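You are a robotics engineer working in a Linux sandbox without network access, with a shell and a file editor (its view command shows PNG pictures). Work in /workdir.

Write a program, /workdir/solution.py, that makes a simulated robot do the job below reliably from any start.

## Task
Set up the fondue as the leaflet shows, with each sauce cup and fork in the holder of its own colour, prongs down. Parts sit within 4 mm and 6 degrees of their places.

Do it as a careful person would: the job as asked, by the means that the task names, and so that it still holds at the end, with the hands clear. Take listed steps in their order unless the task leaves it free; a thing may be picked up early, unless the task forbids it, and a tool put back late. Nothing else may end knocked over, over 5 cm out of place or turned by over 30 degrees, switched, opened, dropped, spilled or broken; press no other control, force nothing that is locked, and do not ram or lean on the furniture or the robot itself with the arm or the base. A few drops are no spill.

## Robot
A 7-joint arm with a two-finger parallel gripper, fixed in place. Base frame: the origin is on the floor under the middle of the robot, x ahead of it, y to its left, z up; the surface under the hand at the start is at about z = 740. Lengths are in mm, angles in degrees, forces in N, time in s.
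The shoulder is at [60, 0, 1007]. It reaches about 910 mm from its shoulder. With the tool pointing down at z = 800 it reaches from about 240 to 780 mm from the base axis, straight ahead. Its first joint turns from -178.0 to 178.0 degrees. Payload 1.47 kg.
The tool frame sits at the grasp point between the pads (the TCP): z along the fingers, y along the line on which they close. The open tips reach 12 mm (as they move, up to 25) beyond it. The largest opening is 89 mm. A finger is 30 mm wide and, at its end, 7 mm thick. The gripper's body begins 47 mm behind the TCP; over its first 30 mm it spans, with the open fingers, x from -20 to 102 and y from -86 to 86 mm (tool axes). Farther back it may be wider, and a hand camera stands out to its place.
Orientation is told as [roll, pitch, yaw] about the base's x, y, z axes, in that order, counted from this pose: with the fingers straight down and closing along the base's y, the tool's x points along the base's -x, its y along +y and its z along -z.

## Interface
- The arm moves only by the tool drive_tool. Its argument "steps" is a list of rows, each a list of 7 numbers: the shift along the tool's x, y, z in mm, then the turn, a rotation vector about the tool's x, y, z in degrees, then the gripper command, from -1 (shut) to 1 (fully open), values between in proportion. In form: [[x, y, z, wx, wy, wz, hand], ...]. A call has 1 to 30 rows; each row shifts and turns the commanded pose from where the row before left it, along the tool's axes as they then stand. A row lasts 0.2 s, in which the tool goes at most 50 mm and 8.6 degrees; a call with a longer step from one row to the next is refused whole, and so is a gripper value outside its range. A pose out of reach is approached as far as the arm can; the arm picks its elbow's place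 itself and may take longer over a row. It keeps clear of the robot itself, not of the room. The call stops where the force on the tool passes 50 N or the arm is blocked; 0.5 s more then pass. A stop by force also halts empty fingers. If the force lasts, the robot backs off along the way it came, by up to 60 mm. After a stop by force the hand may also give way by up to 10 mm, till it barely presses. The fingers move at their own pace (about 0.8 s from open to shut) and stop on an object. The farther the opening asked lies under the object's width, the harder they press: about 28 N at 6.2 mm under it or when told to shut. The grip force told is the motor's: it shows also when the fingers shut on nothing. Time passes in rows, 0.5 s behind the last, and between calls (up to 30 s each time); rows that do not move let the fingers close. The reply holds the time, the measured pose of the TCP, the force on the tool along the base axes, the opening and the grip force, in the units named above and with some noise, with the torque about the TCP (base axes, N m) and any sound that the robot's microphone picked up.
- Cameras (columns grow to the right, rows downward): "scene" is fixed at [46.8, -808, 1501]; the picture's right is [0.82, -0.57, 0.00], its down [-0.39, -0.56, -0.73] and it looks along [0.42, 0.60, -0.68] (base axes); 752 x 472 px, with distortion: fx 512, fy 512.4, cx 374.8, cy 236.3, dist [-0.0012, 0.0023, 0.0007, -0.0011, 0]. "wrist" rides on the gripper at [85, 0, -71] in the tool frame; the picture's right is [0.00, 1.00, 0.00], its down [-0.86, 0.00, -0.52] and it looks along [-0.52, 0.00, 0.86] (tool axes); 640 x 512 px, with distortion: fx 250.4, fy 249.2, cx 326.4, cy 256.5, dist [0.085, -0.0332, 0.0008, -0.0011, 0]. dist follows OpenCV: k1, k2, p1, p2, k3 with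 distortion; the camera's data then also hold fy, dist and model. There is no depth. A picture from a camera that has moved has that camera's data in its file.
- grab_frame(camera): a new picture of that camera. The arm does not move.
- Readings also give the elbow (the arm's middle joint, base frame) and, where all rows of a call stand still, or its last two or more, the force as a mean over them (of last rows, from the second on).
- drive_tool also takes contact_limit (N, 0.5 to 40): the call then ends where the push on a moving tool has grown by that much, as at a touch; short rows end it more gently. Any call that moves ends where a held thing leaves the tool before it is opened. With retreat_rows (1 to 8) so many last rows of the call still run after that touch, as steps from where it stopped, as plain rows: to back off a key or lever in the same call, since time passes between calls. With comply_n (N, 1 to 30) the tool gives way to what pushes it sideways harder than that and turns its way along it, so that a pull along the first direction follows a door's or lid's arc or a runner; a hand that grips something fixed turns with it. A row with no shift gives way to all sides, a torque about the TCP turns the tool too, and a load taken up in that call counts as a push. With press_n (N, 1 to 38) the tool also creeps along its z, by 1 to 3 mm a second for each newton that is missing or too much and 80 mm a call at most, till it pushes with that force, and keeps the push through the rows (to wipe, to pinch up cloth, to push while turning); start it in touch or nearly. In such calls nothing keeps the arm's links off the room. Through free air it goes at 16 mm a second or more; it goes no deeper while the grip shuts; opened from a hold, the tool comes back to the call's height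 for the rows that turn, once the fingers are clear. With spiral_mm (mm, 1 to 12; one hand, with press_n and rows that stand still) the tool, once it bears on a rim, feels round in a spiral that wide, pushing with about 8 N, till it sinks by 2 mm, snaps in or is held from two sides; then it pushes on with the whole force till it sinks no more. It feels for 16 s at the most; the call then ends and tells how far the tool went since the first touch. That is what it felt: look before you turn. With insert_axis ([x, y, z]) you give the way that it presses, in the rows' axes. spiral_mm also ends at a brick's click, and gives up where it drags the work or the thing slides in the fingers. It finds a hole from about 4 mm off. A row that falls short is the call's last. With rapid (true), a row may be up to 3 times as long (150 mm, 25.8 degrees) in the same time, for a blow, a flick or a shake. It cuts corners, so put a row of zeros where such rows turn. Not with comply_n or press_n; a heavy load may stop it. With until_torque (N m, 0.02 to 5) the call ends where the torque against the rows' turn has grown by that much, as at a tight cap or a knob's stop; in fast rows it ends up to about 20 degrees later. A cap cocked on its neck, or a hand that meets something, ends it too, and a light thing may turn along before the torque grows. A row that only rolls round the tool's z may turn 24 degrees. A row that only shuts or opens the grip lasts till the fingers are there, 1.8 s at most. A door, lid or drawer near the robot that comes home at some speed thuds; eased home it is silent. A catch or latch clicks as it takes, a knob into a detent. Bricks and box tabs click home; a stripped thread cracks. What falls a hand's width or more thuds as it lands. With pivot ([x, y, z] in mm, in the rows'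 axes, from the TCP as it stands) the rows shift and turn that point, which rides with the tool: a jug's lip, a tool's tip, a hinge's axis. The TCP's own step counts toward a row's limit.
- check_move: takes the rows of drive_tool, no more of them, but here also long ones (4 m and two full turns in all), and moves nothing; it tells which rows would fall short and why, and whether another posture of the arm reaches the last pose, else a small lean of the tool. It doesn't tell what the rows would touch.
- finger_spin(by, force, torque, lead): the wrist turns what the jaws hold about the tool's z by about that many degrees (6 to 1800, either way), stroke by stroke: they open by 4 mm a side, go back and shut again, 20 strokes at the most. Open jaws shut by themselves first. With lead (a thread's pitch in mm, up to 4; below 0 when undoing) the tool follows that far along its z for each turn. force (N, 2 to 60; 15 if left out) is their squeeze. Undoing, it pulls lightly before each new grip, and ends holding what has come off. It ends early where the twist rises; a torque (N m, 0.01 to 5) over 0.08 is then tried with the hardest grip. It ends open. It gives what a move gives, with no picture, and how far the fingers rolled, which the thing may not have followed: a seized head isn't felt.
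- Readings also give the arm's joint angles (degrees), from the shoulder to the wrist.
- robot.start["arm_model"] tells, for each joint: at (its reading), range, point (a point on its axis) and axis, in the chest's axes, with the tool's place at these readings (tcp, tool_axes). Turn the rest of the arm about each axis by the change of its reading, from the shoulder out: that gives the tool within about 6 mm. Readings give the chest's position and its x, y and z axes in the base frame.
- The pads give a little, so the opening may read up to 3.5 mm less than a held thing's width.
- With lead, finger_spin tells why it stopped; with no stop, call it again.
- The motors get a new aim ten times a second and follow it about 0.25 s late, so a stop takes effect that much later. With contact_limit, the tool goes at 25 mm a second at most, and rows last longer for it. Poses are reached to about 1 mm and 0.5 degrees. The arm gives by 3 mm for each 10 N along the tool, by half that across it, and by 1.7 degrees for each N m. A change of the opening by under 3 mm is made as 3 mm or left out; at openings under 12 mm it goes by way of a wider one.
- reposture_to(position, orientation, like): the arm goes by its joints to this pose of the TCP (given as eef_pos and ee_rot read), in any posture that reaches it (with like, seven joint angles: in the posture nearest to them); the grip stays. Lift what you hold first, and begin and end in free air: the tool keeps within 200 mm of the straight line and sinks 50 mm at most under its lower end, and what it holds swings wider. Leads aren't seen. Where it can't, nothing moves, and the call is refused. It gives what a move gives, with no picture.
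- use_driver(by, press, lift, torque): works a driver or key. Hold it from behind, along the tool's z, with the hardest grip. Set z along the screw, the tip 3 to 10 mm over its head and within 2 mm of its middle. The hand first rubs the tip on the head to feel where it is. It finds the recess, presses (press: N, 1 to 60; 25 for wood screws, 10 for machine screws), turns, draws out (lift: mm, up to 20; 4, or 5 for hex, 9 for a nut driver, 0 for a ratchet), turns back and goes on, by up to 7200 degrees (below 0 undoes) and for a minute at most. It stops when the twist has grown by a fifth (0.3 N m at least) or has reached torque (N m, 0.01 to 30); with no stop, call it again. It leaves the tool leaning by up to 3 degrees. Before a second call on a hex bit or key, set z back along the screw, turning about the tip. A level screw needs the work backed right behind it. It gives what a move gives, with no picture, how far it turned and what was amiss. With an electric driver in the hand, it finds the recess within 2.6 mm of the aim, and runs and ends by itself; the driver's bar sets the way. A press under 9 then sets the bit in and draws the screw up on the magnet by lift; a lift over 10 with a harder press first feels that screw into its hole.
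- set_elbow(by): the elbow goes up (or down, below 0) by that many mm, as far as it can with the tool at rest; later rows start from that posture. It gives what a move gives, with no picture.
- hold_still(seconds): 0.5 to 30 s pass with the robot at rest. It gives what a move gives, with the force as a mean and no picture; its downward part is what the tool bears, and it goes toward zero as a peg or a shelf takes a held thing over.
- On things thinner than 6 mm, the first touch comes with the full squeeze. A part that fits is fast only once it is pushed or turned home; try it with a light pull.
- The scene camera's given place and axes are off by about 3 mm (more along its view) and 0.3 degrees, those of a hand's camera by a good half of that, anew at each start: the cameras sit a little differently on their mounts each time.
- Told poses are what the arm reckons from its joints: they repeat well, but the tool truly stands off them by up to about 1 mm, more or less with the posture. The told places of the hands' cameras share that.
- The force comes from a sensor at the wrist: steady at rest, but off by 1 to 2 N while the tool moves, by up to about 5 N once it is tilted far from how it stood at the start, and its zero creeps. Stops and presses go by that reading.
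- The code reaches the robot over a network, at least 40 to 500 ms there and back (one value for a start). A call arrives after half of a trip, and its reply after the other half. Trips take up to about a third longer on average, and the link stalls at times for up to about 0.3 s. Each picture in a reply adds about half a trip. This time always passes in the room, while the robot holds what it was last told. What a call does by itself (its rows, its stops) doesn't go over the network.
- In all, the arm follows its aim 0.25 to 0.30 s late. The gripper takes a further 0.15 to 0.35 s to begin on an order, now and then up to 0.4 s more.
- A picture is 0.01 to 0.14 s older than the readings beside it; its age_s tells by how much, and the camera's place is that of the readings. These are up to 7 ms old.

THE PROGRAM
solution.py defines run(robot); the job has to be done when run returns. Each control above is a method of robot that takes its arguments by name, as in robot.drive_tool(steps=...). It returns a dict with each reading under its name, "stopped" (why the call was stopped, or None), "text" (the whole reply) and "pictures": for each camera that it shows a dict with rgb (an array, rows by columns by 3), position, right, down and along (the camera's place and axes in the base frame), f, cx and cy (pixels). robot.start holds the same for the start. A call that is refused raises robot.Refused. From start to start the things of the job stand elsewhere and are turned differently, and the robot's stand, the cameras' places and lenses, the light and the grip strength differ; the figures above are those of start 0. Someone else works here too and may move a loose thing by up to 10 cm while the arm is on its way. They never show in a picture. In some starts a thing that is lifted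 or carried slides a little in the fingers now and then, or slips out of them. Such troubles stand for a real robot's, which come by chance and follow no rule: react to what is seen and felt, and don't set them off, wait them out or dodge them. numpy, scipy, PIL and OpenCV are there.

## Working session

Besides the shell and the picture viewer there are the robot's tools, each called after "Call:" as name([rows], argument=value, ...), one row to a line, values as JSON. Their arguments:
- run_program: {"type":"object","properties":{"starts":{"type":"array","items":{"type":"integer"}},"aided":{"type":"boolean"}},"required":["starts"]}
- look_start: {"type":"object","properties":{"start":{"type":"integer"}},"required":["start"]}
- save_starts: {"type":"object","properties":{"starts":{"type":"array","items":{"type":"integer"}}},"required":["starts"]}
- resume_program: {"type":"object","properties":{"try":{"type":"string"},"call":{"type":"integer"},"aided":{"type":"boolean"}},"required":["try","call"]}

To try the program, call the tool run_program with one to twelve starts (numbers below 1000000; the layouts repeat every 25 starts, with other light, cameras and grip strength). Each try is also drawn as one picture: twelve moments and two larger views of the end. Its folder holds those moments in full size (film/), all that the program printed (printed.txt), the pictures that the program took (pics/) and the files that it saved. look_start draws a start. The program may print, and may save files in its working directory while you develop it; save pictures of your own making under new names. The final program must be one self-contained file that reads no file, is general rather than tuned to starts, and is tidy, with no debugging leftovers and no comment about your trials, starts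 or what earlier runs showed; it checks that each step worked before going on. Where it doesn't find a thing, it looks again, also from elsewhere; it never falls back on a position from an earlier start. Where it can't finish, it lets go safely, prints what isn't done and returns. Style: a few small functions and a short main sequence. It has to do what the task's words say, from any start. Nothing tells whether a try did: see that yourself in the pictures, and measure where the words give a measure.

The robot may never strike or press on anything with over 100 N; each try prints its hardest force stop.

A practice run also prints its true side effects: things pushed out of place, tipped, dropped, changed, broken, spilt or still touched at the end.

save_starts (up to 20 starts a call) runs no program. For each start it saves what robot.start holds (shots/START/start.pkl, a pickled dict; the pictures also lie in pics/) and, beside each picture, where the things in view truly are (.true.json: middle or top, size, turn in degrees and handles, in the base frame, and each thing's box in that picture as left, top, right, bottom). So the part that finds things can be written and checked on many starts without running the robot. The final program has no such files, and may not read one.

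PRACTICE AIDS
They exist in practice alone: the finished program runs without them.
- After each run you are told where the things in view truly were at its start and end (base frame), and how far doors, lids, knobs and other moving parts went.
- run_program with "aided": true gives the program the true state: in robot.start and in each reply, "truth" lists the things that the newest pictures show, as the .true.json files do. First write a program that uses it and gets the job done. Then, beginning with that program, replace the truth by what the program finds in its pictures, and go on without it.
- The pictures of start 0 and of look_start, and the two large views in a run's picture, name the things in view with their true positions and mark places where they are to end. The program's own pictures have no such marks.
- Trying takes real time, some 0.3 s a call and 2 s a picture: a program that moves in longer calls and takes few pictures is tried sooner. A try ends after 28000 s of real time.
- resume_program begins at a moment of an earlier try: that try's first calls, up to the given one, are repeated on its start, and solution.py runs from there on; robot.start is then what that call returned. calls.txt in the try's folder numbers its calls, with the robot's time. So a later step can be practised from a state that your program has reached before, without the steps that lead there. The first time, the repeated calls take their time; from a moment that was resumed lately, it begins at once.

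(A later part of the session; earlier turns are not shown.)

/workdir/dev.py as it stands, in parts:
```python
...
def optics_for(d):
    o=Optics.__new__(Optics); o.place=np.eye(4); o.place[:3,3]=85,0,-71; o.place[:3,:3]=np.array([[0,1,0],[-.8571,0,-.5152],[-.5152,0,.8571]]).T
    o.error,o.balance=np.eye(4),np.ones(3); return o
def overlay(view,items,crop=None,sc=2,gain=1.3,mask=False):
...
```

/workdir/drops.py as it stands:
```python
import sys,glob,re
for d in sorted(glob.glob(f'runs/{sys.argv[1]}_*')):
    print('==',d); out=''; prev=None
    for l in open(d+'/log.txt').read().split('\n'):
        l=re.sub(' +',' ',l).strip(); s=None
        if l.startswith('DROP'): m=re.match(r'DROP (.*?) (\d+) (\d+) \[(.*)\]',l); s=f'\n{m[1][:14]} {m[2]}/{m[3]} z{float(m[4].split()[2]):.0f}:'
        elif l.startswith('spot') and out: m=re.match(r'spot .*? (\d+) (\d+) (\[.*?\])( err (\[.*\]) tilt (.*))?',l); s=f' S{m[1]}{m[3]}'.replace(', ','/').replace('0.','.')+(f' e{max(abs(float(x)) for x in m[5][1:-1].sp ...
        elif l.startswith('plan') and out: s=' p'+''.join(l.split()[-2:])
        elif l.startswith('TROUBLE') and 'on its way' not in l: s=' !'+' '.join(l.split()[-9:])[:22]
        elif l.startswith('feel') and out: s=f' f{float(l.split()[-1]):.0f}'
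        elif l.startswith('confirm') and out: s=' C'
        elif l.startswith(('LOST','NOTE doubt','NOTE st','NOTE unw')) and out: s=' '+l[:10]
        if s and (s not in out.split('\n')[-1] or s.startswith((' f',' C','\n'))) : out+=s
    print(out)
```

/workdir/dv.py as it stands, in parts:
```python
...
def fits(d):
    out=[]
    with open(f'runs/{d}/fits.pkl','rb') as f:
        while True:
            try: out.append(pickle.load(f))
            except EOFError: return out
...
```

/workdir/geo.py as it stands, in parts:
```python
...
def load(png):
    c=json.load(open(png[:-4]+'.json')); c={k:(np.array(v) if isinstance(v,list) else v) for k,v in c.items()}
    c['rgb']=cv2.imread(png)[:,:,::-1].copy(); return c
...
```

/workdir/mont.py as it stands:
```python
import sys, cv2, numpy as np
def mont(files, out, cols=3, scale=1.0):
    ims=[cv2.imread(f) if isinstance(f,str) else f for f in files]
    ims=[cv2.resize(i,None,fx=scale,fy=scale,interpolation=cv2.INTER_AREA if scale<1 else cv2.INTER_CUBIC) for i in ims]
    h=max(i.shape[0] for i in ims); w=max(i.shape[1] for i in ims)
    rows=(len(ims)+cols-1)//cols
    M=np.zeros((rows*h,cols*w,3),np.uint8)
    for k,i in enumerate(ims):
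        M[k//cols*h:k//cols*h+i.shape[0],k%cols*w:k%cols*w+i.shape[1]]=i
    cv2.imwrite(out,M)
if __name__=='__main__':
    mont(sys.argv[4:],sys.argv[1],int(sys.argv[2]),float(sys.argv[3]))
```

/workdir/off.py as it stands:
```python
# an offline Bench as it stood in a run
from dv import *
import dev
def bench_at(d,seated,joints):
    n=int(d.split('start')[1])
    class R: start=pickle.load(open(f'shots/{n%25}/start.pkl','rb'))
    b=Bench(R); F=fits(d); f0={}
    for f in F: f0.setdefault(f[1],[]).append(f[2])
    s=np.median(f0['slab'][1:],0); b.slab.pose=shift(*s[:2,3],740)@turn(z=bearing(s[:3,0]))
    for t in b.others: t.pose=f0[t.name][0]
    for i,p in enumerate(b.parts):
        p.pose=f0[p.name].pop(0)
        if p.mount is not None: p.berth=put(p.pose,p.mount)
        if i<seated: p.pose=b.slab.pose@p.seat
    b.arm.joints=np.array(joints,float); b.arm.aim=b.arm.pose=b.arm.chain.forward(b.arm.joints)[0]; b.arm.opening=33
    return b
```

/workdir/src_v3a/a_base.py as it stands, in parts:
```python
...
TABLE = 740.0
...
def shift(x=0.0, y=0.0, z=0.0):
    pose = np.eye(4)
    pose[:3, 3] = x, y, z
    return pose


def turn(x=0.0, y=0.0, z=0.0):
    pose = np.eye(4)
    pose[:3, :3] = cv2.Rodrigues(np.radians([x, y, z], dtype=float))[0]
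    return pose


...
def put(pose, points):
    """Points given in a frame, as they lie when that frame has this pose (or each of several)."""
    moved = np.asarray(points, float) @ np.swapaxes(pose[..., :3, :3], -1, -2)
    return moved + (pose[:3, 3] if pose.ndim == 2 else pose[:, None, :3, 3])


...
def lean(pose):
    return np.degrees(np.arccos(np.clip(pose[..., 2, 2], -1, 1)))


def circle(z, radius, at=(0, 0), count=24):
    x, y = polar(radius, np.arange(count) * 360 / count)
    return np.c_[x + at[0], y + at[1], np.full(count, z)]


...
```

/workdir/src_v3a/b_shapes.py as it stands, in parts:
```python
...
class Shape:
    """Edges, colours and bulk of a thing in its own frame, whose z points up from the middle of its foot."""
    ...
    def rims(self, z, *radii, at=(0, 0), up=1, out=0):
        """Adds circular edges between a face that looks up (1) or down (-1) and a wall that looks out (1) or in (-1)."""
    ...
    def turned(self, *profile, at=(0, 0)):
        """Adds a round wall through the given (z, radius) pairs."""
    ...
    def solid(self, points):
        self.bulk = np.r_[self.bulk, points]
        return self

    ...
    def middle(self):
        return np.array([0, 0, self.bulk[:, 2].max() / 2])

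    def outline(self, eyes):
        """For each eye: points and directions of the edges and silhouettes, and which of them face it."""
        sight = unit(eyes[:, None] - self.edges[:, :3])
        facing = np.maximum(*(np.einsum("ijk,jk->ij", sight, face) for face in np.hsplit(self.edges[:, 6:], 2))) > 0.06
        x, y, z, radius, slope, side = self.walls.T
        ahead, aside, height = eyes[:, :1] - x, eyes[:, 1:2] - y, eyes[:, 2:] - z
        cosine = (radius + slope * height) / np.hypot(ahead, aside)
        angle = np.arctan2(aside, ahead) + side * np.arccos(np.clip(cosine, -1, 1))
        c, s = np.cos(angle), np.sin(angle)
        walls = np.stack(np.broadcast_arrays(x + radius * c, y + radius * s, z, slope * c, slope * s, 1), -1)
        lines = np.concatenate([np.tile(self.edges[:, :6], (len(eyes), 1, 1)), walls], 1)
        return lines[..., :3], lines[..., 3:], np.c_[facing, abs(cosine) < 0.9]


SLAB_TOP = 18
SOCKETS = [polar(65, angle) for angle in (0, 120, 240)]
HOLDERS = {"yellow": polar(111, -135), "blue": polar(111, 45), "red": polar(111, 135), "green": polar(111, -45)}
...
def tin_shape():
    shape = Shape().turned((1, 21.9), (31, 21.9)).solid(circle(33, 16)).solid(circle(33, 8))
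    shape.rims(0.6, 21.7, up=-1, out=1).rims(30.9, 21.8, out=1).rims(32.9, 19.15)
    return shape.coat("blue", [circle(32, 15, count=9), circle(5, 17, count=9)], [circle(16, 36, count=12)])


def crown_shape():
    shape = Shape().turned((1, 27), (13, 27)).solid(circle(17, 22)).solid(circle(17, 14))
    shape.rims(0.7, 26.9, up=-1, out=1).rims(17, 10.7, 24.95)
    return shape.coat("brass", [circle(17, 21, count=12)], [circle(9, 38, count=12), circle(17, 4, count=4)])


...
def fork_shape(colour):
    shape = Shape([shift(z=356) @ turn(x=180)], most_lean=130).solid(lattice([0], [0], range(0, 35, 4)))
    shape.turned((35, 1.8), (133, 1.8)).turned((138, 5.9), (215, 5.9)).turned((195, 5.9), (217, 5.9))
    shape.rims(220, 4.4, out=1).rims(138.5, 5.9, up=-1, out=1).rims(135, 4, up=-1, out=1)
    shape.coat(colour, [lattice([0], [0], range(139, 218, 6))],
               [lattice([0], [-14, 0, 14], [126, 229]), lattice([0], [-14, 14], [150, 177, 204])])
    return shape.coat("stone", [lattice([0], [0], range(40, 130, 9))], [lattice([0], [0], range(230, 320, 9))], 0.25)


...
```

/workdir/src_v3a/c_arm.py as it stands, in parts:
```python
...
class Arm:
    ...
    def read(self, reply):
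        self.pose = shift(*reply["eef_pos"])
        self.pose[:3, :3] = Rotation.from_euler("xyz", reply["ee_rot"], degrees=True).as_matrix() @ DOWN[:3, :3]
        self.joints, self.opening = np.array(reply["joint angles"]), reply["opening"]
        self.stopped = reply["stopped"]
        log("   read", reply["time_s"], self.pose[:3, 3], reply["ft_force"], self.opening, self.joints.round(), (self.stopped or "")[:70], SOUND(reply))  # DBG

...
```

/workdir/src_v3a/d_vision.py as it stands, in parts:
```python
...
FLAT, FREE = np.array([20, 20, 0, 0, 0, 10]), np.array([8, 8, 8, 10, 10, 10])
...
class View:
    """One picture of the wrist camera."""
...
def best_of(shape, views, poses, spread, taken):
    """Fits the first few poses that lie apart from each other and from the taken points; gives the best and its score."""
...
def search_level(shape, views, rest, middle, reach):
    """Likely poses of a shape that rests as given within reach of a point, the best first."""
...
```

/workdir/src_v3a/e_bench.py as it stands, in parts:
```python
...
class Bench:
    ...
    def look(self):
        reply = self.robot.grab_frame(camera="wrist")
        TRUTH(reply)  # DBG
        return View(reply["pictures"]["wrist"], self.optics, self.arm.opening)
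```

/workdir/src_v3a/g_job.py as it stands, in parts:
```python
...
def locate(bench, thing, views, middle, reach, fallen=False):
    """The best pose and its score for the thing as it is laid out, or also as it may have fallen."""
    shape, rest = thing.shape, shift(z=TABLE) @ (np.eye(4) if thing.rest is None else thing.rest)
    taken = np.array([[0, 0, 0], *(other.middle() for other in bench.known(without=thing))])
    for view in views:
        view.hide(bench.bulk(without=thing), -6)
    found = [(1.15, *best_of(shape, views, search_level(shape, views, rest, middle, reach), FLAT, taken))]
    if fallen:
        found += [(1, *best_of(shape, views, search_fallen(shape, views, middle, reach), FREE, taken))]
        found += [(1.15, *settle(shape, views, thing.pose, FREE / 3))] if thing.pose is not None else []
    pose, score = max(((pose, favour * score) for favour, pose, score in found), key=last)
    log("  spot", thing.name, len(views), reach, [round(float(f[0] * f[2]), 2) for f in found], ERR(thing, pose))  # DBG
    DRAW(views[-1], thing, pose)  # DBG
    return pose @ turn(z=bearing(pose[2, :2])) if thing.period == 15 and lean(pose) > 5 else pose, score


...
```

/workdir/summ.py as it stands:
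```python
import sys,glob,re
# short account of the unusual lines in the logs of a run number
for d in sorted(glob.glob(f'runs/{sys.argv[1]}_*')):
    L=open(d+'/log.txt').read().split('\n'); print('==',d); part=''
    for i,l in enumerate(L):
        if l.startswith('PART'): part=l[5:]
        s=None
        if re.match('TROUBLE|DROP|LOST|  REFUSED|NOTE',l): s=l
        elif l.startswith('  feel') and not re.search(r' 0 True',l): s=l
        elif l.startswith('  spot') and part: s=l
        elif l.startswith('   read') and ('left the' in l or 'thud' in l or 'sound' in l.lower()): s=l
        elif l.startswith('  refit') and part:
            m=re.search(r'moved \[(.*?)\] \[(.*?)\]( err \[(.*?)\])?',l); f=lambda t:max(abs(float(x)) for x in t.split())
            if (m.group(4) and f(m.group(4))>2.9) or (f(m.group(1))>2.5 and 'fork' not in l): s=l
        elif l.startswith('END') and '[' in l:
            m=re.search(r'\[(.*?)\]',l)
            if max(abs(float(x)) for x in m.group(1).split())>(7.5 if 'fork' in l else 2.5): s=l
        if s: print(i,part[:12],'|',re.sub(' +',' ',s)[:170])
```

```bash
cd /workdir && python3 summ.py 042 | cut -c1-170 | awk '!/no room|spot iron/ || c++<4' | head -60; ls runs/042_start423/pics | tail -4; grep -n "look" runs/042_start423/log.txt | tail -1
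```

```text
== runs/042_start407
1  | NOTE unwind [-94. -53.9 47.4 114.8 37.9 104.5 129.7]
367 iron leg |  feel iron leg 1 True 19.84
374 iron leg |  feel iron leg 2 True 22.44
381 iron leg |  feel iron leg 3 True 0.64
423 iron leg |  feel iron leg 1 True 1.4
451 pot ring |  refit pot ring 0.23 moved [-1.6 -0.4 -7.5] [-1.8 0.4 0.8] err [ 0.2 -0.8 0.1] tilt 2.2/2
781 red fondue f |  feel red fondue fork 1 True 69.16
788 red fondue f |  feel red fondue fork 2 True -0.74
815 green fondue | NOTE unwind [121.5 12. -85.5 141.8 -74.4 87.1 141. ]
== runs/042_start416
1  | NOTE unwind [ 56.8 -18.2 -37.2 122.8 -11.4 72.3 -155.4]
152 burner crown |  read 149.9 [565.8 65.7 807.7] [0.3, 0.2, 0.1] 7.5 [ -6. 21. 14. 119. -8. 40. 9.] stopped in row 11: the held thing left the tool; the commanded pose i
154 burner crown | TROUBLE the arm was stopped on its way
175 burner crown |  spot burner crown 3 170 [0.71, 0.61, 0.01] err [0.7 0.6 0.5] tilt 0.0/0
285 red sauce cu |  refit red sauce cup 0.0 moved [-0.1 -0.5 0. ] [0. 0. 0.] err [-1.7 87.1 0. ] tilt 0.0/0
302 red sauce cu |  spot red sauce cup 3 170 [0.72, 0.63, 0.0] err [ 0.4 -0. -0. ] tilt 0.0/0
371 green sauce  |  feel green sauce cup 1 True 3.92
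378 green sauce  |  feel green sauce cup 2 True 1.32
486 iron leg |  feel iron leg 1 True 0.02
527 pot ring | NOTE doubt pot ring
547 pot ring |  spot pot ring 3 170 [0.09, 0.0, 0.22] err [0.3 1. 0.6] tilt 0.8/0
565 pot ring |  spot pot ring 3 80 [0.1, 0.0, 0.22] err [-0.1 0.8 0.4] tilt 1.2/0
590 pot ring |  spot pot ring 7 800 [0.18, 0.0, 0.27] err [0.3 1. 0.1] tilt 0.1/0
606 pot ring |  spot pot ring 3 80 [0.1, 0.0, 0.21] err [0.1 1. 0.7] tilt 0.5/0
649 pot ring |  spot pot ring 13 800 [0.19, 0.22, 0.25] err [ 0.3 1.1 -0. ] tilt 0.3/0
667 pot ring |  spot pot ring 3 80 [0.11, 0.0, 0.27] err [0.3 0.9 0.6] tilt 1.1/0
687 fondue pot |  refit fondue pot 0.29 moved [-1.7 1.4 -8.2] [0. 1.8 0.8] err [ 0.6 0.6 -0.2] tilt 2.2/2
722 splash guard |  read 682.5 [592.9 271.3 803.3] [0.7, -0.1, 0.6] 0.0 [ 3. 39. 29. 95. -23. 52. 18.] stopped in row 11: the held thing left the tool; the commanded pose
724 splash guard | TROUBLE the arm was stopped on its way
754 splash guard |  spot splash guard 3 170 [0.78, 0.68, 0.04] err [0.3 0.8 0. ] tilt 0.0/0
794 splash guard |  feel splash guard 1 True 5.44
801 splash guard |  feel splash guard 2 True 1.74
== runs/042_start420
1  | NOTE unwind [ 30.1 -5.3 -0.1 100.3 0. 85. -150. ]
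148 burner crown |  read 144.7 [531.9 203.7 807.7] [0.0, 0.8, 0.0] 33.9 [ -1. 23. 26. 118. -15. 42. 23.] stopped in row 8: the held thing left the tool; the commanded pos
150 burner crown | TROUBLE the arm was stopped on its way
173 burner crown |  spot burner crown 3 170 [0.69, 0.6, -0.0] err [0.2 0.1 0.5] tilt 0.0/0
485 fondue pot |  read 437.5 [489.7 228.8 909.3] [-0.2, 0.1, -0.1] 0.0 [ 12. 7. 16. 119. -2. 54. -8.] stopped in row 11: the held thing left the tool; the commanded pose 
487 fondue pot | TROUBLE the arm was stopped on its way
510 fondue pot |  spot fondue pot 3 170 [0.8, 0.7, 0.01] err [-0.3 -0.4 0. ] tilt 0.0/0
== runs/042_start421
1  | NOTE unwind [-41.5 -17.5 25. 123.1 7.6 73. 160.3]
263 red sauce cu |  refit red sauce cup 0.29 moved [-0.1 -0.3 -5.1] [-0.1 0.5 -0.6] err [0.5 0.6 0.4] tilt 0.9/1
== runs/042_start423
1  | NOTE unwind [-65. 2.5 -0.6 94.2 0. 83.3 114.4]
229 blue sauce c |  refit blue sauce cup 0.13 moved [ 0.3 0.3 -4.4] [ 0.2 -0.1 -0.3] err [ 1.2 -0.3 0.5] tilt 0.2/0
280 red sauce cu |  feel red sauce cup 1 True 4.38
287 red sauce cu |  feel red sauce cup 2 True 4.38
294 red sauce cu |  feel red sauce cup 3 True 1.08
338 green sauce  |  feel green sauce cup 1 True 4.32
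345 green sauce  |  feel green sauce cup 2 True 3.02
440 iron leg | TROUBLE the iron leg is not in the fingers
451 iron leg | NOTE moved blue fondue fork [457.0, -375.0, 762.0] [454.0, -376.0, 762.0]
452 iron leg | NOTE moved yellow fondue fork [499.0, -375.0, 762.0] [496.0, -375.0, 762.0]
463 iron leg |  spot iron leg 3 170 [0.12, 0.18, 0.06] err [ 39.9 58.2 -10.1] tilt 25.3/0
479 iron leg |  spot iron leg 3 80 [0.17, 0.21, 0.04] err [ 48.7 75. -44.1] tilt 73.4/0
504 iron leg |  spot iron leg 7 800 [0.22, 0.3, 0.05] err [ 38.3 400.3 -70. ] tilt 94.5/0
522 iron leg |  spot iron leg 3 80 [0.16, 0.25, 0.0] err [ 16.3 471. -66.1] tilt 79.0/0
756 iron leg | NOTE unwind [ 80.5 -30.4 -83.4 138.7 57.1 65.2 -126.7]
336_wrist.json
336_wrist.png
341_wrist.json
341_wrist.png
765:  look 89
```

```bash
cd /workdir && grep -n "PART iron leg" runs/042_start423/log.txt | head -4; awk '/PART iron leg/{c++} c==3' runs/042_start423/log.txt | cut -c1-200 | head -30; cat pics.py
```

```text
353:PART iron leg
387:PART iron leg
421:PART iron leg
442:PART iron leg
PART iron leg
  plan iron leg 0.76 [1]
   read 406.9 [405.  -29.4 908.6] [-0.1, 0.5, 0.2] 33.6 [-38. -23.  32. 147.  15.  54. -18.]  
   read 408.4 [405.  -29.5 908.5] [-0.2, 0.7, 0.8] 33.6 [-22. -21.  16. 147.   7.  53. -12.]  
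  elbow [-22. -21.  16. 147.   7.  53. -12.]
  predict [-36.  43.   3.  83.   2.  34. -10.]
  route 19 top 908.81 [ 657.6 -393.8  899.1] [766.5 -30.9 184.9   0.   20. ]
   read 413.3 [ 658.  -393.3  896.3] [0.0, 0.4, 0.0] 33.6 [-35.  39.   1.  80.   3.  42. -10.]  
   off 19 [ 0.4  0.5 -2.8] [0.1 0.5 0.3]
  look 38
  refit iron leg 0.35 moved [-0.8  0.3 -0. ] [ 0.  0. -0.] err [ 0.4 -0.3  0.5] tilt 0.0/0
   read 415.3 [ 656.5 -393.4  896.8] [-0.3, 0.8, 0.5] 33.6 [-35.  39.   1.  81.   3.  41. -10.]  
   off 1 [-0.3  0.1 -0.6] [ 0.3  0.1 -0.2]
   read 418.7 [ 657.5 -393.7  837.5] [-0.3, 0.5, 0.5] 33.6 [-35.  43.   1.  83.   4.  34. -10.]  
   off 12 [ 0.7 -0.2 -1. ] [ 0.  -0.1 -0.1]
   read 420.6 [ 657.6 -393.8  837.8] [-0.3, 0.4, 0.7] 12.0 [-35.  43.   2.  83.   4.  34. -11.]  
  predict [-27. -16.   6. 163.  18.  13. -24.]
  route 23 top 892.8 [ 408.8 -141.7  892.8] [432.6 -19.1 185.5  -0.1  20.2]
   read 426.4 [ 408.3 -141.8  892.5] [-0.3, 0.8, -0.1] 7.2 [-30. -24.   8. 160.  16.  24. -22.]  
   off 23 [-0.5 -0.1 -0.3] [-0.2  0.1  0.3]
TROUBLE the iron leg is not in the fingers
import sys,glob
from mont import mont
# pics.py RUNDIR cols scale look numbers...
fs=sorted(glob.glob(f'runs/{sys.argv[1]}/pics/*_wrist.png'),key=lambda f:int(f.split('/')[-1].split('_')[0]))
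mont([fs[int(n)] for n in sys.argv[4:]],'v/a.png',int(sys.argv[2]),float(sys.argv[3]))
```

```bash
cd /workdir && python3 pics.py 042_start423 2 1.0 38 39 40 41; grep -n "spot iron" runs/042_start423/log.txt | cut -c1-140; ls runs/042_start423/pics | wc -l
```

```text
68:  spot iron leg 8 750 [0.52] err [ 0.5 -1.8  0.5] tilt 0.0/0
69:  spot iron leg 8 750 [0.51] err [ 0.7 -1.1  0.5] tilt 0.0/0
70:  spot iron leg 8 750 [0.51] err [ 1.2 -1.6  0.5] tilt 0.0/0
464:  spot iron leg 3 170 [0.12, 0.18, 0.06] err [ 39.9  58.2 -10.1] tilt 25.3/0
480:  spot iron leg 3 80 [0.17, 0.21, 0.04] err [ 48.7  75.  -44.1] tilt 73.4/0
505:  spot iron leg 7 800 [0.22, 0.3, 0.05] err [ 38.3 400.3 -70. ] tilt 94.5/0
523:  spot iron leg 3 80 [0.16, 0.25, 0.0] err [ 16.3 471.  -66.1] tilt 79.0/0
542:  spot iron leg 3 170 [0.12, 0.33, 0.25] err [-48.  445.5 -65. ] tilt 81.7/0
561:  spot iron leg 3 170 [0.17, 0.28, 0.34] err [-48.  445.9 -65. ] tilt 79.9/0
582:  spot iron leg 3 170 [0.16, 0.23, 0.34] err [-47.7 446.3 -65.6] tilt 80.2/0
603:  spot iron leg 3 170 [0.16, 0.25, 0.3] err [-47.4 446.1 -66.5] tilt 80.8/0
621:  spot iron leg 3 80 [0.18, 0.24, 0.3] err [-47.6 446.3 -64. ] tilt 79.3/0
640:  spot iron leg 3 170 [0.16, 0.26, 0.32] err [-47.3 446.1 -64.3] tilt 80.3/0
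656:  spot iron leg 3 80 [0.16, 0.21, 0.29] err [-47.4 446.1 -65.1] tilt 78.8/0
675:  spot iron leg 3 170 [0.15, 0.24, 0.3] err [-46.8 445.9 -66.5] tilt 80.1/0
691:  spot iron leg 3 80 [0.18, 0.23, 0.27] err [-47.3 446.2 -64.7] tilt 79.3/0
710:  spot iron leg 3 170 [0.15, 0.25, 0.33] err [-47.7 446.2 -65.3] tilt 79.2/0
726:  spot iron leg 3 80 [0.14, 0.22, 0.26] err [-48.  446.3 -64.7] tilt 78.9/0
745:  spot iron leg 3 170 [0.16, 0.26, 0.34] err [-47.6 446.3 -66.9] tilt 80.1/0
182
```

View /workdir/v/a.png

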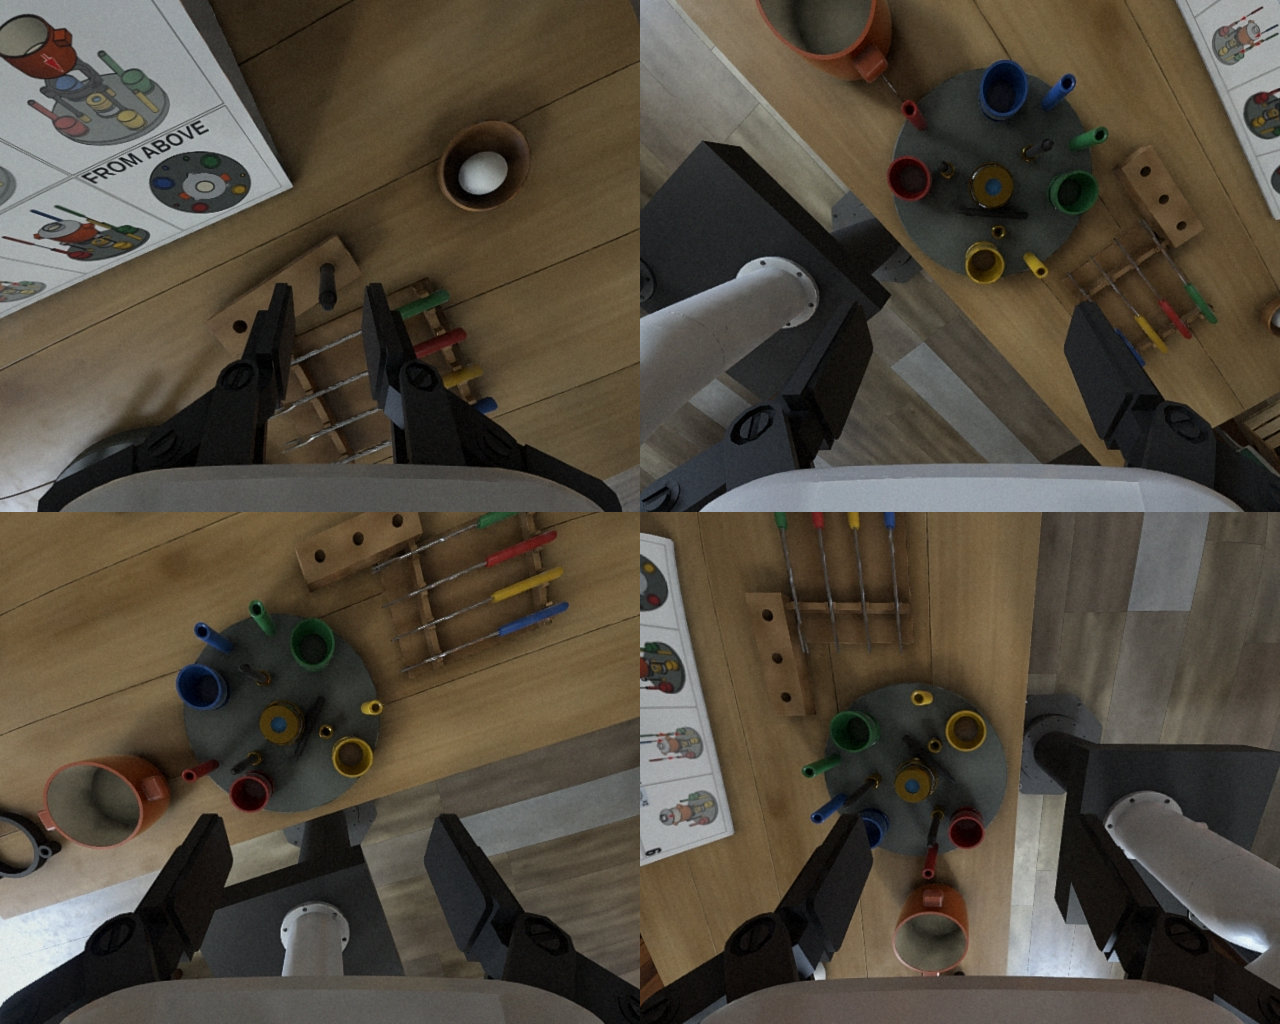

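```bash
cd /workdir && cat dv.py dev.py t12.py mont.py; python3 -c "
import json;print(json.load(open('shots/0/pics/000_wrist.true.json'))[:3] if 0 else open('shots/0/pics/000_wrist.true.json').read()[:700])"; ls runs/042_start423; ls runs | tail -12
```

```text
from dev import *
def run_views(d):
    """look number -> picture file"""
    fs=sorted(glob.glob(f'runs/{d}/pics/*_wrist.png'))
    return fs
def fits(d):
    out=[]
    with open(f'runs/{d}/fits.pkl','rb') as f:
        while True:
            try: out.append(pickle.load(f))
            except EOFError: return out
def view_of(d,n,opening):
    F=[f for f in fits(d) if f[0]<=n][-1]
    o=optics_for(d); o.error,o.balance=F[3],F[4]
    return View(load(run_views(d)[n]),o,opening)
def bright(im,g=1.3): return np.clip(255*(im/255*g)**0.8,0,255).astype(np.uint8)
RUNS1=['014_start200','014_start201']+[f'020_start20{i}' for i in range(2,8)]
def in_hand(d,name):
    F=fits(d); return [f for f,g in zip(F,F[1:]) if name in f[1] and g[1]=='slab' and g[0]==f[0]]
import glob, json, pickle, time, sys, os
for f in ('a_base','b_shapes','c_arm','d_vision','e_bench','f_plan','g_job'): exec(compile(open(f'/workdir/src/{f}.py').read(),f,'exec'))
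from geo import load
from mont import mont
np.set_printoptions(precision=2,suppress=True,linewidth=200)
def log(*a): pass
FINISH=SOUND=TRUTH=ERR=DRAW=SEATERR=log
def truth(n): return json.load(open(f'/workdir/shots/{n%25}/pics/000_scene.true.json'))['things']
def optics_for(d):
    o=Optics.__new__(Optics); o.place=np.eye(4); o.place[:3,3]=85,0,-71; o.place[:3,:3]=np.array([[0,1,0],[-.8571,0,-.5152],[-.5152,0,.8571]]).T
    o.error,o.balance=np.eye(4),np.ones(3); return o
def overlay(view,items,crop=None,sc=2,gain=1.3,mask=False):
    im=np.clip(255*(view.lens['rgb'][:,:,::-1]/255*gain)**0.8,0,255).astype(np.uint8)
    if mask: im[cv2.Canny((view.free<4999).astype(np.uint8)*255,50,100)>0]=(0,0,255)
    o=np.zeros(2); size=(640*sc,512*sc)
    if crop is not None: o=view.pixels(np.array(crop[0],float))[0]-crop[1]; size=(2*crop[1]*sc,)*2
    im=cv2.warpAffine(im,np.array([[sc,0,-sc*o[0]],[0,sc,-sc*o[1]]]),tuple(map(int,size)),flags=cv2.INTER_CUBIC)
    for shape,pose in items:
        _,Q,_,seen=view.contour(shape,pose[None])
        for q in Q[seen]: cv2.circle(im,tuple(np.round((q-o)*sc*16).astype(int).tolist()),20,(255,255,0),-1,cv2.LINE_AA,4)
    return im
# replays the survey on the pictures of runs
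from dv import *
import dev
def files(d): return sorted(glob.glob(f'runs/{d}/pics/*_wrist.png'),key=lambda f:int(f.split('/')[-1].split('_')[0]))
class Fake:
    class Refused(Exception): pass
    def __init__(s,d):
        s.start=pickle.load(open(f'shots/{int(d.split("start")[1])%25}/start.pkl','rb')); s.fs=files(d)[1:]
def bench_of(d):
    r=Fake(d); b=Bench(r); b.optics=optics_for(d)
    def lf(bench,*a): return View(load(r.fs.pop(0)),bench.optics,89)
    dev.look_from=lf; dev.unwind=lambda b:0
    def nofind(b,p): print('   FIND',p.name)
    dev.find=nofind
    return b
def report(d,b):
    T=truth(int(d.split('start')[1])); out=d
    for p in [b.slab]+b.parts:
        c=[t for t in T if p.name in t['name']]
        if not c or p.pose is None: continue
        m=p.middle(); t=min(c,key=lambda t:np.linalg.norm(m-t['centre'])); e=np.array(t['centre'][:2],float)
        if 'ring' in p.name: e-=polar(10.5,t['yaw']+90)
        err=np.linalg.norm(m[:2]-e); dy=0
        if p.name=='fondue pot': dy=wrap(bearing(p.pose[:3,0])-t['yaw'],180)
        if p.name=='pot ring': dy=wrap(bearing(p.pose[:3,0])-t['yaw']-90,120)
        if err>3 or abs(dy)>2.5: out+=f' | {p.name} {err:.1f} {dy:.0f}'
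    print(out,flush=True)
if __name__=='__main__':
    for d in sys.argv[1:]:
        d=d.split('/')[-1]; t=time.time(); b=bench_of(d); survey(b); report(d,b)
import sys, cv2, numpy as np
def mont(files, out, cols=3, scale=1.0):
    ims=[cv2.imread(f) if isinstance(f,str) else f for f in files]
    ims=[cv2.resize(i,None,fx=scale,fy=scale,interpolation=cv2.INTER_AREA if scale<1 else cv2.INTER_CUBIC) for i in ims]
    h=max(i.shape[0] for i in ims); w=max(i.shape[1] for i in ims)
    rows=(len(ims)+cols-1)//cols
    M=np.zeros((rows*h,cols*w,3),np.uint8)
    for k,i in enumerate(ims):
        M[k//cols*h:k//cols*h+i.shape[0],k%cols*w:k%cols*w+i.shape[1]]=i
    cv2.imwrite(out,M)
if __name__=='__main__':
    mont(sys.argv[4:],sys.argv[1],int(sys.argv[2]),float(sys.argv[3]))
{"time_s": 0.0, "things": [{"name": "soapstone fondue slab", "centre": [506.0, -44.0, 784.0], "size": [290.0, 290.0, 88.0], "yaw": -91.0, "tilt": 0, "foot_top_z": [740.0, 828.0], "box": [181, 146, 375, 331]}, {"name": "burner cup", "centre": [651.0, 153.0, 749.0], "size": [58.0, 58.0, 18.0], "yaw": 85.0, "tilt": 0, "foot_top_z": [740.0, 758.0], "box": [377, 290, 409, 317]}, {"name": "fuel tin", "centre": [689.0, 240.0, 756.0], "size": [44.0, 44.0, 32.0], "yaw": -118.0, "tilt": 0, "foot_top_z": [740.0, 772.0], "box": [420, 308, 434, 332]}, {"name": "burner crown", "centre": [604.0, 240.0, 748.0], "size": [53.0, 53.0, 17.0], "yaw": 52.0, "tilt": 0, "foot_top_z": [740.0, 757.0], "box": [425, 27
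calls.txt
film
film.png
fits.pkl
log.txt
pics
printed.txt
solution.py
040_start232
040_start246
040_start248
041_start226
041_start232
041_start242
041_start248
042_start407
042_start416
042_start420
042_start421
042_start423
```

```bash
cd /workdir && python3 drops.py 041; for d in runs/041_*; do echo $d; awk '/^  look/{n=$2} /^  spot/ && p {print n, $0} /^PART/{p=1}' $d/log.txt | awk '{print}' | cut -c1-110 | grep -v "tilt 0.0/0" | head -7; done
```

```text
== runs/041_start226

fuel tin 11/25 z819: S3[.72/.64/-.01] e1 t0.0/0 p0.0[0] f1 C p0.3[0]
burner crown 13/22 z837: S3[.36/.61/.0] e1 t33.1/33 p1.09[1] f0 C p0.0[0] f1 C p0.04[0] f-1 C p0.96[1]
red sauce cup 6/41 z832: S3[.57/.51/-.05] e0 t0.0/0 p0.61[0] f2 C p0.02[0] f1 C p0.25[0] f-1 C p0.6[0]
iron leg 5/28 z884: S3[.1/.59/.04] e3 t89.8/90 !there is no room to gr S3[.23/.63/.73] e2 t88.8/90 S3[.25/.64/.73] e2 t88.9/90 S3[.26/.63/.72] e1 t89.5/90 S3[.25/.64/.74] e1 t89.3/90 S3[.25/.63/.74] e1 t89.4/90 S3[.24/.63/.73] e1 t89.4/90 S3[.25/.63/.73] e1 t89.1/90 S3[.26/.64/.73] e1 t89.5/90 NOTE unwin
== runs/041_start232

burner crown 24/27 z842: S3[.49/.57/-.02] e11 t24.0/169 p[2,10] f6 f2 C p0.77[1]
yellow sauce c 9/28 z839: S3[.34/.4/-.0] e4 t171.5/180 !is no room to grip the S3[.3/.4/.47] e2 t175.0/180 S3[.28/.38/.44] e2 t176.6/180 S3[.28/.42/.45] e2 t176.0/180 S3[.27/.41/.45] e2 t177.6/180 S3[.26/.41/.44] e2 t178.1/180 S3[.3/.41/.45] e2 t177.6/180 S3[.29/.39/.43] e2 t177.8/180 S3[.28/.41/.46] e2 t177.6/180 NOTE unwin
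== runs/041_start242

fuel tin 17/20 z841: S3[.34/.36/-.01] e15 t174.7/90 !there is no room to gr S3[.32/.37/.35] e5 t167.1/90 S3[.31/.32/.34] e5 t167.8/90 S3[.33/.36/.39] e6 t167.3/90 S3[.33/.36/.38] e6 t167.7/90 S3[.32/.37/.34] e15 t168.7/90 S3[.32/.37/.35] e7 t168.2/90 S3[.33/.37/.35] e8 t168.6/90 S3[.31/.35/.35] e6 t8.8/90 p0.04[0] !TROUBLE the fuel tin i
== runs/041_start248

fuel tin 7/20 z822: S3[.73/.62/-.01] e0 t0.0/0 p0.0[0] f0 C p0.3[0]
burner crown 5/19 z808: S3[.61/.53/-.01] e0 t0.0/0 p0.3[0] f1 C p2.27[1]
yellow sauce c 16/30 z837: S3[.65/.56/-.02] e1 t0.0/0 p4.25[1] f1 C p0.06[0] f0 C p0.04[0] f0 C p0.38[0] f0 C p0.3[0] f-1 C p0.84[1] f-1 C p0.6[0]
iron leg 17/22 z890: S3[.34/.13/.05] e12 t0.0/0 p0.05[0] f19 f19 f-3 C p0.1[0] f-1 C p0.46[0] f-1 C p0.76[1] f1 C p4.05[0] f1 C p3.98[0]
yellow fondue  11/39 z817: S3[.3/.5/.06] e1 t88.3/90 p9.22[32] f2 !the yellow fondue fork S3[.13/.14/.31] e0 t5.1/5 S3[.14/.34/.3] e0 t5.1/5 p4.06[0] f1 C p4.51[1] f0 C
runs/041_start226
22   spot burner crown 3 170 [0.36, 0.61, 0.0] err [-0.4  0.5 -0.6] tilt 33.1/33
48   spot iron leg 3 170 [0.1, 0.59, 0.04] err [ 1.   0.8 -3.3] tilt 89.8/90
51   spot iron leg 3 170 [0.23, 0.63, 0.73] err [-0.1  0.5 -2.1] tilt 88.8/90
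54   spot iron leg 3 170 [0.25, 0.64, 0.73] err [ 0.   0.6 -1.5] tilt 88.9/90
57   spot iron leg 3 170 [0.26, 0.63, 0.72] err [-0.1  0.6 -0.9] tilt 89.5/90
60   spot iron leg 3 170 [0.25, 0.64, 0.74] err [-0.1  0.4 -1.3] tilt 89.3/90
63   spot iron leg 3 170 [0.25, 0.63, 0.74] err [ 0.   0.5 -1.3] tilt 89.4/90
runs/041_start232
18   spot burner crown 3 170 [0.49, 0.57, -0.02] err [  4.3   1.5 -11.4] tilt 24.0/169
26   spot yellow sauce cup 3 170 [0.34, 0.4, -0.0] err [-1.1  2.2  4.3] tilt 171.5/180
29   spot yellow sauce cup 3 170 [0.3, 0.4, 0.47] err [-1.3  1.2  1.6] tilt 175.0/180
32   spot yellow sauce cup 3 170 [0.28, 0.38, 0.44] err [-1.7  1.3  1.1] tilt 176.6/180
35   spot yellow sauce cup 3 170 [0.28, 0.42, 0.45] err [-1.3  1.5  0.4] tilt 176.0/180
38   spot yellow sauce cup 3 170 [0.27, 0.41, 0.45] err [-1.3  1.5  1. ] tilt 177.6/180
41   spot yellow sauce cup 3 170 [0.26, 0.41, 0.44] err [-1.4  1.5  1.5] tilt 178.1/180
runs/041_start242
19   spot fuel tin 3 170 [0.34, 0.36, -0.01] err [ -0.7   6.9 -14.6] tilt 174.7/90
22   spot fuel tin 3 170 [0.32, 0.37, 0.35] err [-0.9  2.3 -5.1] tilt 167.1/90
25   spot fuel tin 3 170 [0.31, 0.32, 0.34] err [-0.9  2.7 -5.4] tilt 167.8/90
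28   spot fuel tin 3 170 [0.33, 0.36, 0.39] err [-0.8  2.8 -6.3] tilt 167.3/90
31   spot fuel tin 3 170 [0.33, 0.36, 0.38] err [-0.9  2.6 -6.4] tilt 167.7/90
34   spot fuel tin 3 170 [0.32, 0.37, 0.34] err [ -2.6   1.5 -14.9] tilt 168.7/90
37   spot fuel tin 3 170 [0.32, 0.37, 0.35] err [-1.   2.5 -7.2] tilt 168.2/90
runs/041_start248
73   spot yellow fondue fork 3 170 [0.3, 0.5, 0.06] err [-0.3 -0.  -1.4] tilt 88.3/90
79   spot yellow fondue fork 3 170 [0.13, 0.14, 0.31] err [-0.3  0.1 -0.1] tilt 5.1/5
82   spot yellow fondue fork 3 80 [0.14, 0.34, 0.3] err [-0.1 -0.1 -0.4] tilt 5.1/5
```

```bash
cd /workdir && cat > crops.py <<'E'
# crops.py RUN name look... : enlarged crops around the fitted thing
from dv import *
def files(d): return sorted(glob.glob(f'runs/{d}/pics/*_wrist.png'),key=lambda f:int(f.split('/')[-1].split('_')[0]))
def crops(d,name,looks,half=36,sc=5):
    F=[f for f in fits(d) if name in f[1] and f[0]<=max(looks)][-1]; o=optics_for(d); o.error,o.balance=F[3],F[4]
    return [overlay(View(load(files(d)[n]),o,89),[],(put(F[2],[0,0,12]),half),sc,1.6) for n in looks]
if __name__=='__main__':
    ims=crops('041_start232','crown',[16,17,18])+crops('041_start232','yellow sauce',[27,28,29])+crops('041_start242','tin',[20,21,22])
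    mont(ims,'v/a.png',3,1)
E
python3 crops.py
```

```text
(no output)
```

View /workdir/v/a.png

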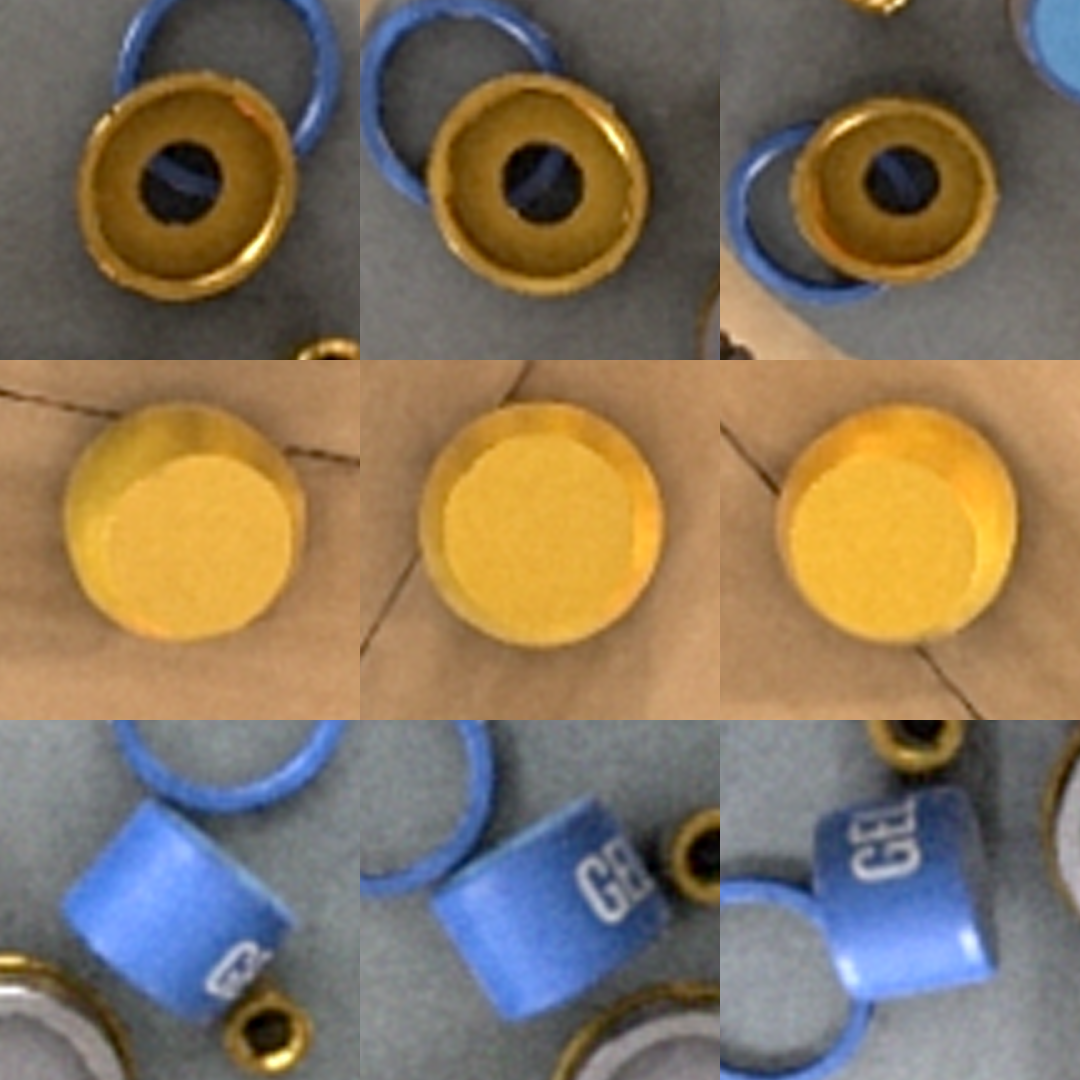

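```bash
cd /workdir && python3 - <<'E'
import re
def sub(f,a,b):
    s=open(f).read(); assert s.count(a)==1,(f,a,s.count(a)); open(f,'w').write(s.replace(a,b))
B,D,E_,F,G=[f'src/{n}.py' for n in ('b_shapes','d_vision','e_bench','f_plan','g_job')]
sub(B,'''    def outline(self, eyes):''','''    def resting(self, tilt, spin=0):
        """The pose in which it touches a level surface at height zero, tilted so, with its middle over the origin."""
        pose = turn(y=-tilt) @ turn(z=spin) @ shift(*-self.middle())
        return shift(z=-put(pose, self.bulk)[:, 2].min()) @ pose

    def rests(self):
        """How it may come to rest: upright, on its side or upside down."""
        side = min(map(self.resting, range(86, 99, 2)), key=lambda pose: put(pose, self.middle())[2])
        return [pose for pose in (np.eye(4), side, self.resting(180)) if lean(pose) <= self.most_lean]

    def outline(self, eyes):''')
sub(B,'''    shape = Shape().turned((1, 21.9), (31, 21.9)).solid''','''    shape = Shape([end_for_end(32)]).turned((0, 21.9), (31, 21.9)).solid''')
sub(B,'''    shape = Shape().turned((1, 27), (13, 27)).solid(circle(17, 22)).solid(circle(17, 14))
    shape.rims(0.7, 26.9, up=-1, out=1).rims(17, 10.7, 24.95)''','''    shape = Shape([end_for_end(17)]).turned((0, 27), (13, 27)).solid(circle(17, 22)).solid(circle(17, 14))
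    shape.rims(0.7, 26.9, up=-1, out=1).rims(17, 24.95).rims(17, 10.7, out=-1).rims(0, 23.3, up=-1)''')
sub(B,'''Shape([shift(z=356) @ turn(x=180)], most_lean=130)''','''Shape([end_for_end(356)], most_lean=130)''')
sub(B,'''SLAB_TOP = 18
''','''def end_for_end(length):
    return shift(z=length) @ turn(x=180)


SLAB_TOP = 18
''')
sub(G,'''    found = [(1.15, *best_of(shape, views, search_level(shape, views, rest, middle, reach), FLAT, taken))]
''','''    rests += [shift(z=TABLE + height) @ rest for rest in shape.rests() for height in (0, SLAB_TOP) if fallen]
    found = [(1.15, *best_of(shape, views, search_level(shape, views, rest, middle, reach), FLAT, taken)) for rest in rests]
''')
sub(G,'''    shape, rest = thing.shape, shift(z=TABLE) @ (np.eye(4) if thing.rest is None else thing.rest)
''','''    shape, rests = thing.shape, [shift(z=TABLE) @ (np.eye(4) if thing.rest is None else thing.rest)]
''')
E
cat > t13.py <<'E'
# replays locate on the fallen things of earlier runs
from off import *
from crops import files
LOG=[]
def lg(*a):
    if a[0]=='  spot': LOG.append(a[4])
dev.log=lg
CASES=[('042_start423',9,9,[39,40,41],(408,-141,880),(417,-116,764)),('041_start232',2,2,[16,17,18],None,None),('041_start232',3,3,[24,25,26],None,None),('041_start242',1,1,[17,18,19],None,None),('041_start226',7,7,[46,47,48],None,None),('041_start226',2,2,[20,21,22],None,None)]
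ims=[]
for d,seated,i,looks,mid,true in CASES:
    b=bench_at(d,seated,[0,15,0,100,0,65,0]); p=b.parts[i]
    F=[f for f in fits(d) if f[0]==looks[-1]][-1]; o=optics_for(d); o.error,o.balance=F[3],F[4]
    V=[View(load(files(d)[n]),o,89) for n in looks]; p.pose=None
    mid=put(F[2],p.shape.middle())+[40,30,0] if mid is None else np.array(mid,float)
    t=time.time(); pose,score=locate(b,p,V,mid,170,True)
    print(d,p.name,LOG[-1],put(pose,p.shape.middle()),round(float(lean(pose))),f'{time.time()-t:.1f}s')
    ims+=[overlay(v,[(p.shape,pose)],(put(pose,p.shape.middle()),40),4,1.6) for v in V[:2]]
mont(ims,'v/a.png',4,1)
E
export OMP_NUM_THREADS=1; python3 t13.py
```

```text
042_start423 iron leg [0.13, 0.15, 0.15, 0.19, 0.19, 0.16] [545.15  -0.87 763.14] 90 2.4s
041_start232 burner crown [0.49, 0.47, 0.65, 0.28, 0.23, 0.48, 0.65, 0.65] [545.66 -79.18 769.7 ] 167 5.0s
041_start232 yellow sauce cup [0.34, 0.34, 0.25, 0.19, 0.16, 0.49, 0.36, 0.41] [ 392.7  -645.67  757.5 ] 180 3.5s
041_start242 fuel tin [0.35, 0.35, 0.36, 0.25, 0.34, 0.37, 0.36, 0.35] [359.32 432.62 756.5 ] 180 4.3s
041_start226 iron leg [0.17, 0.22, 0.19, 0.5, 0.37, 0.6] [ 764.37 -221.18  742.44] 89 2.4s
041_start226 burner crown [0.36, 0.37, 0.34, 0.21, 0.21, 0.34, 0.36, 0.61] [527.61 141.46 760.39] 33 5.1s
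```

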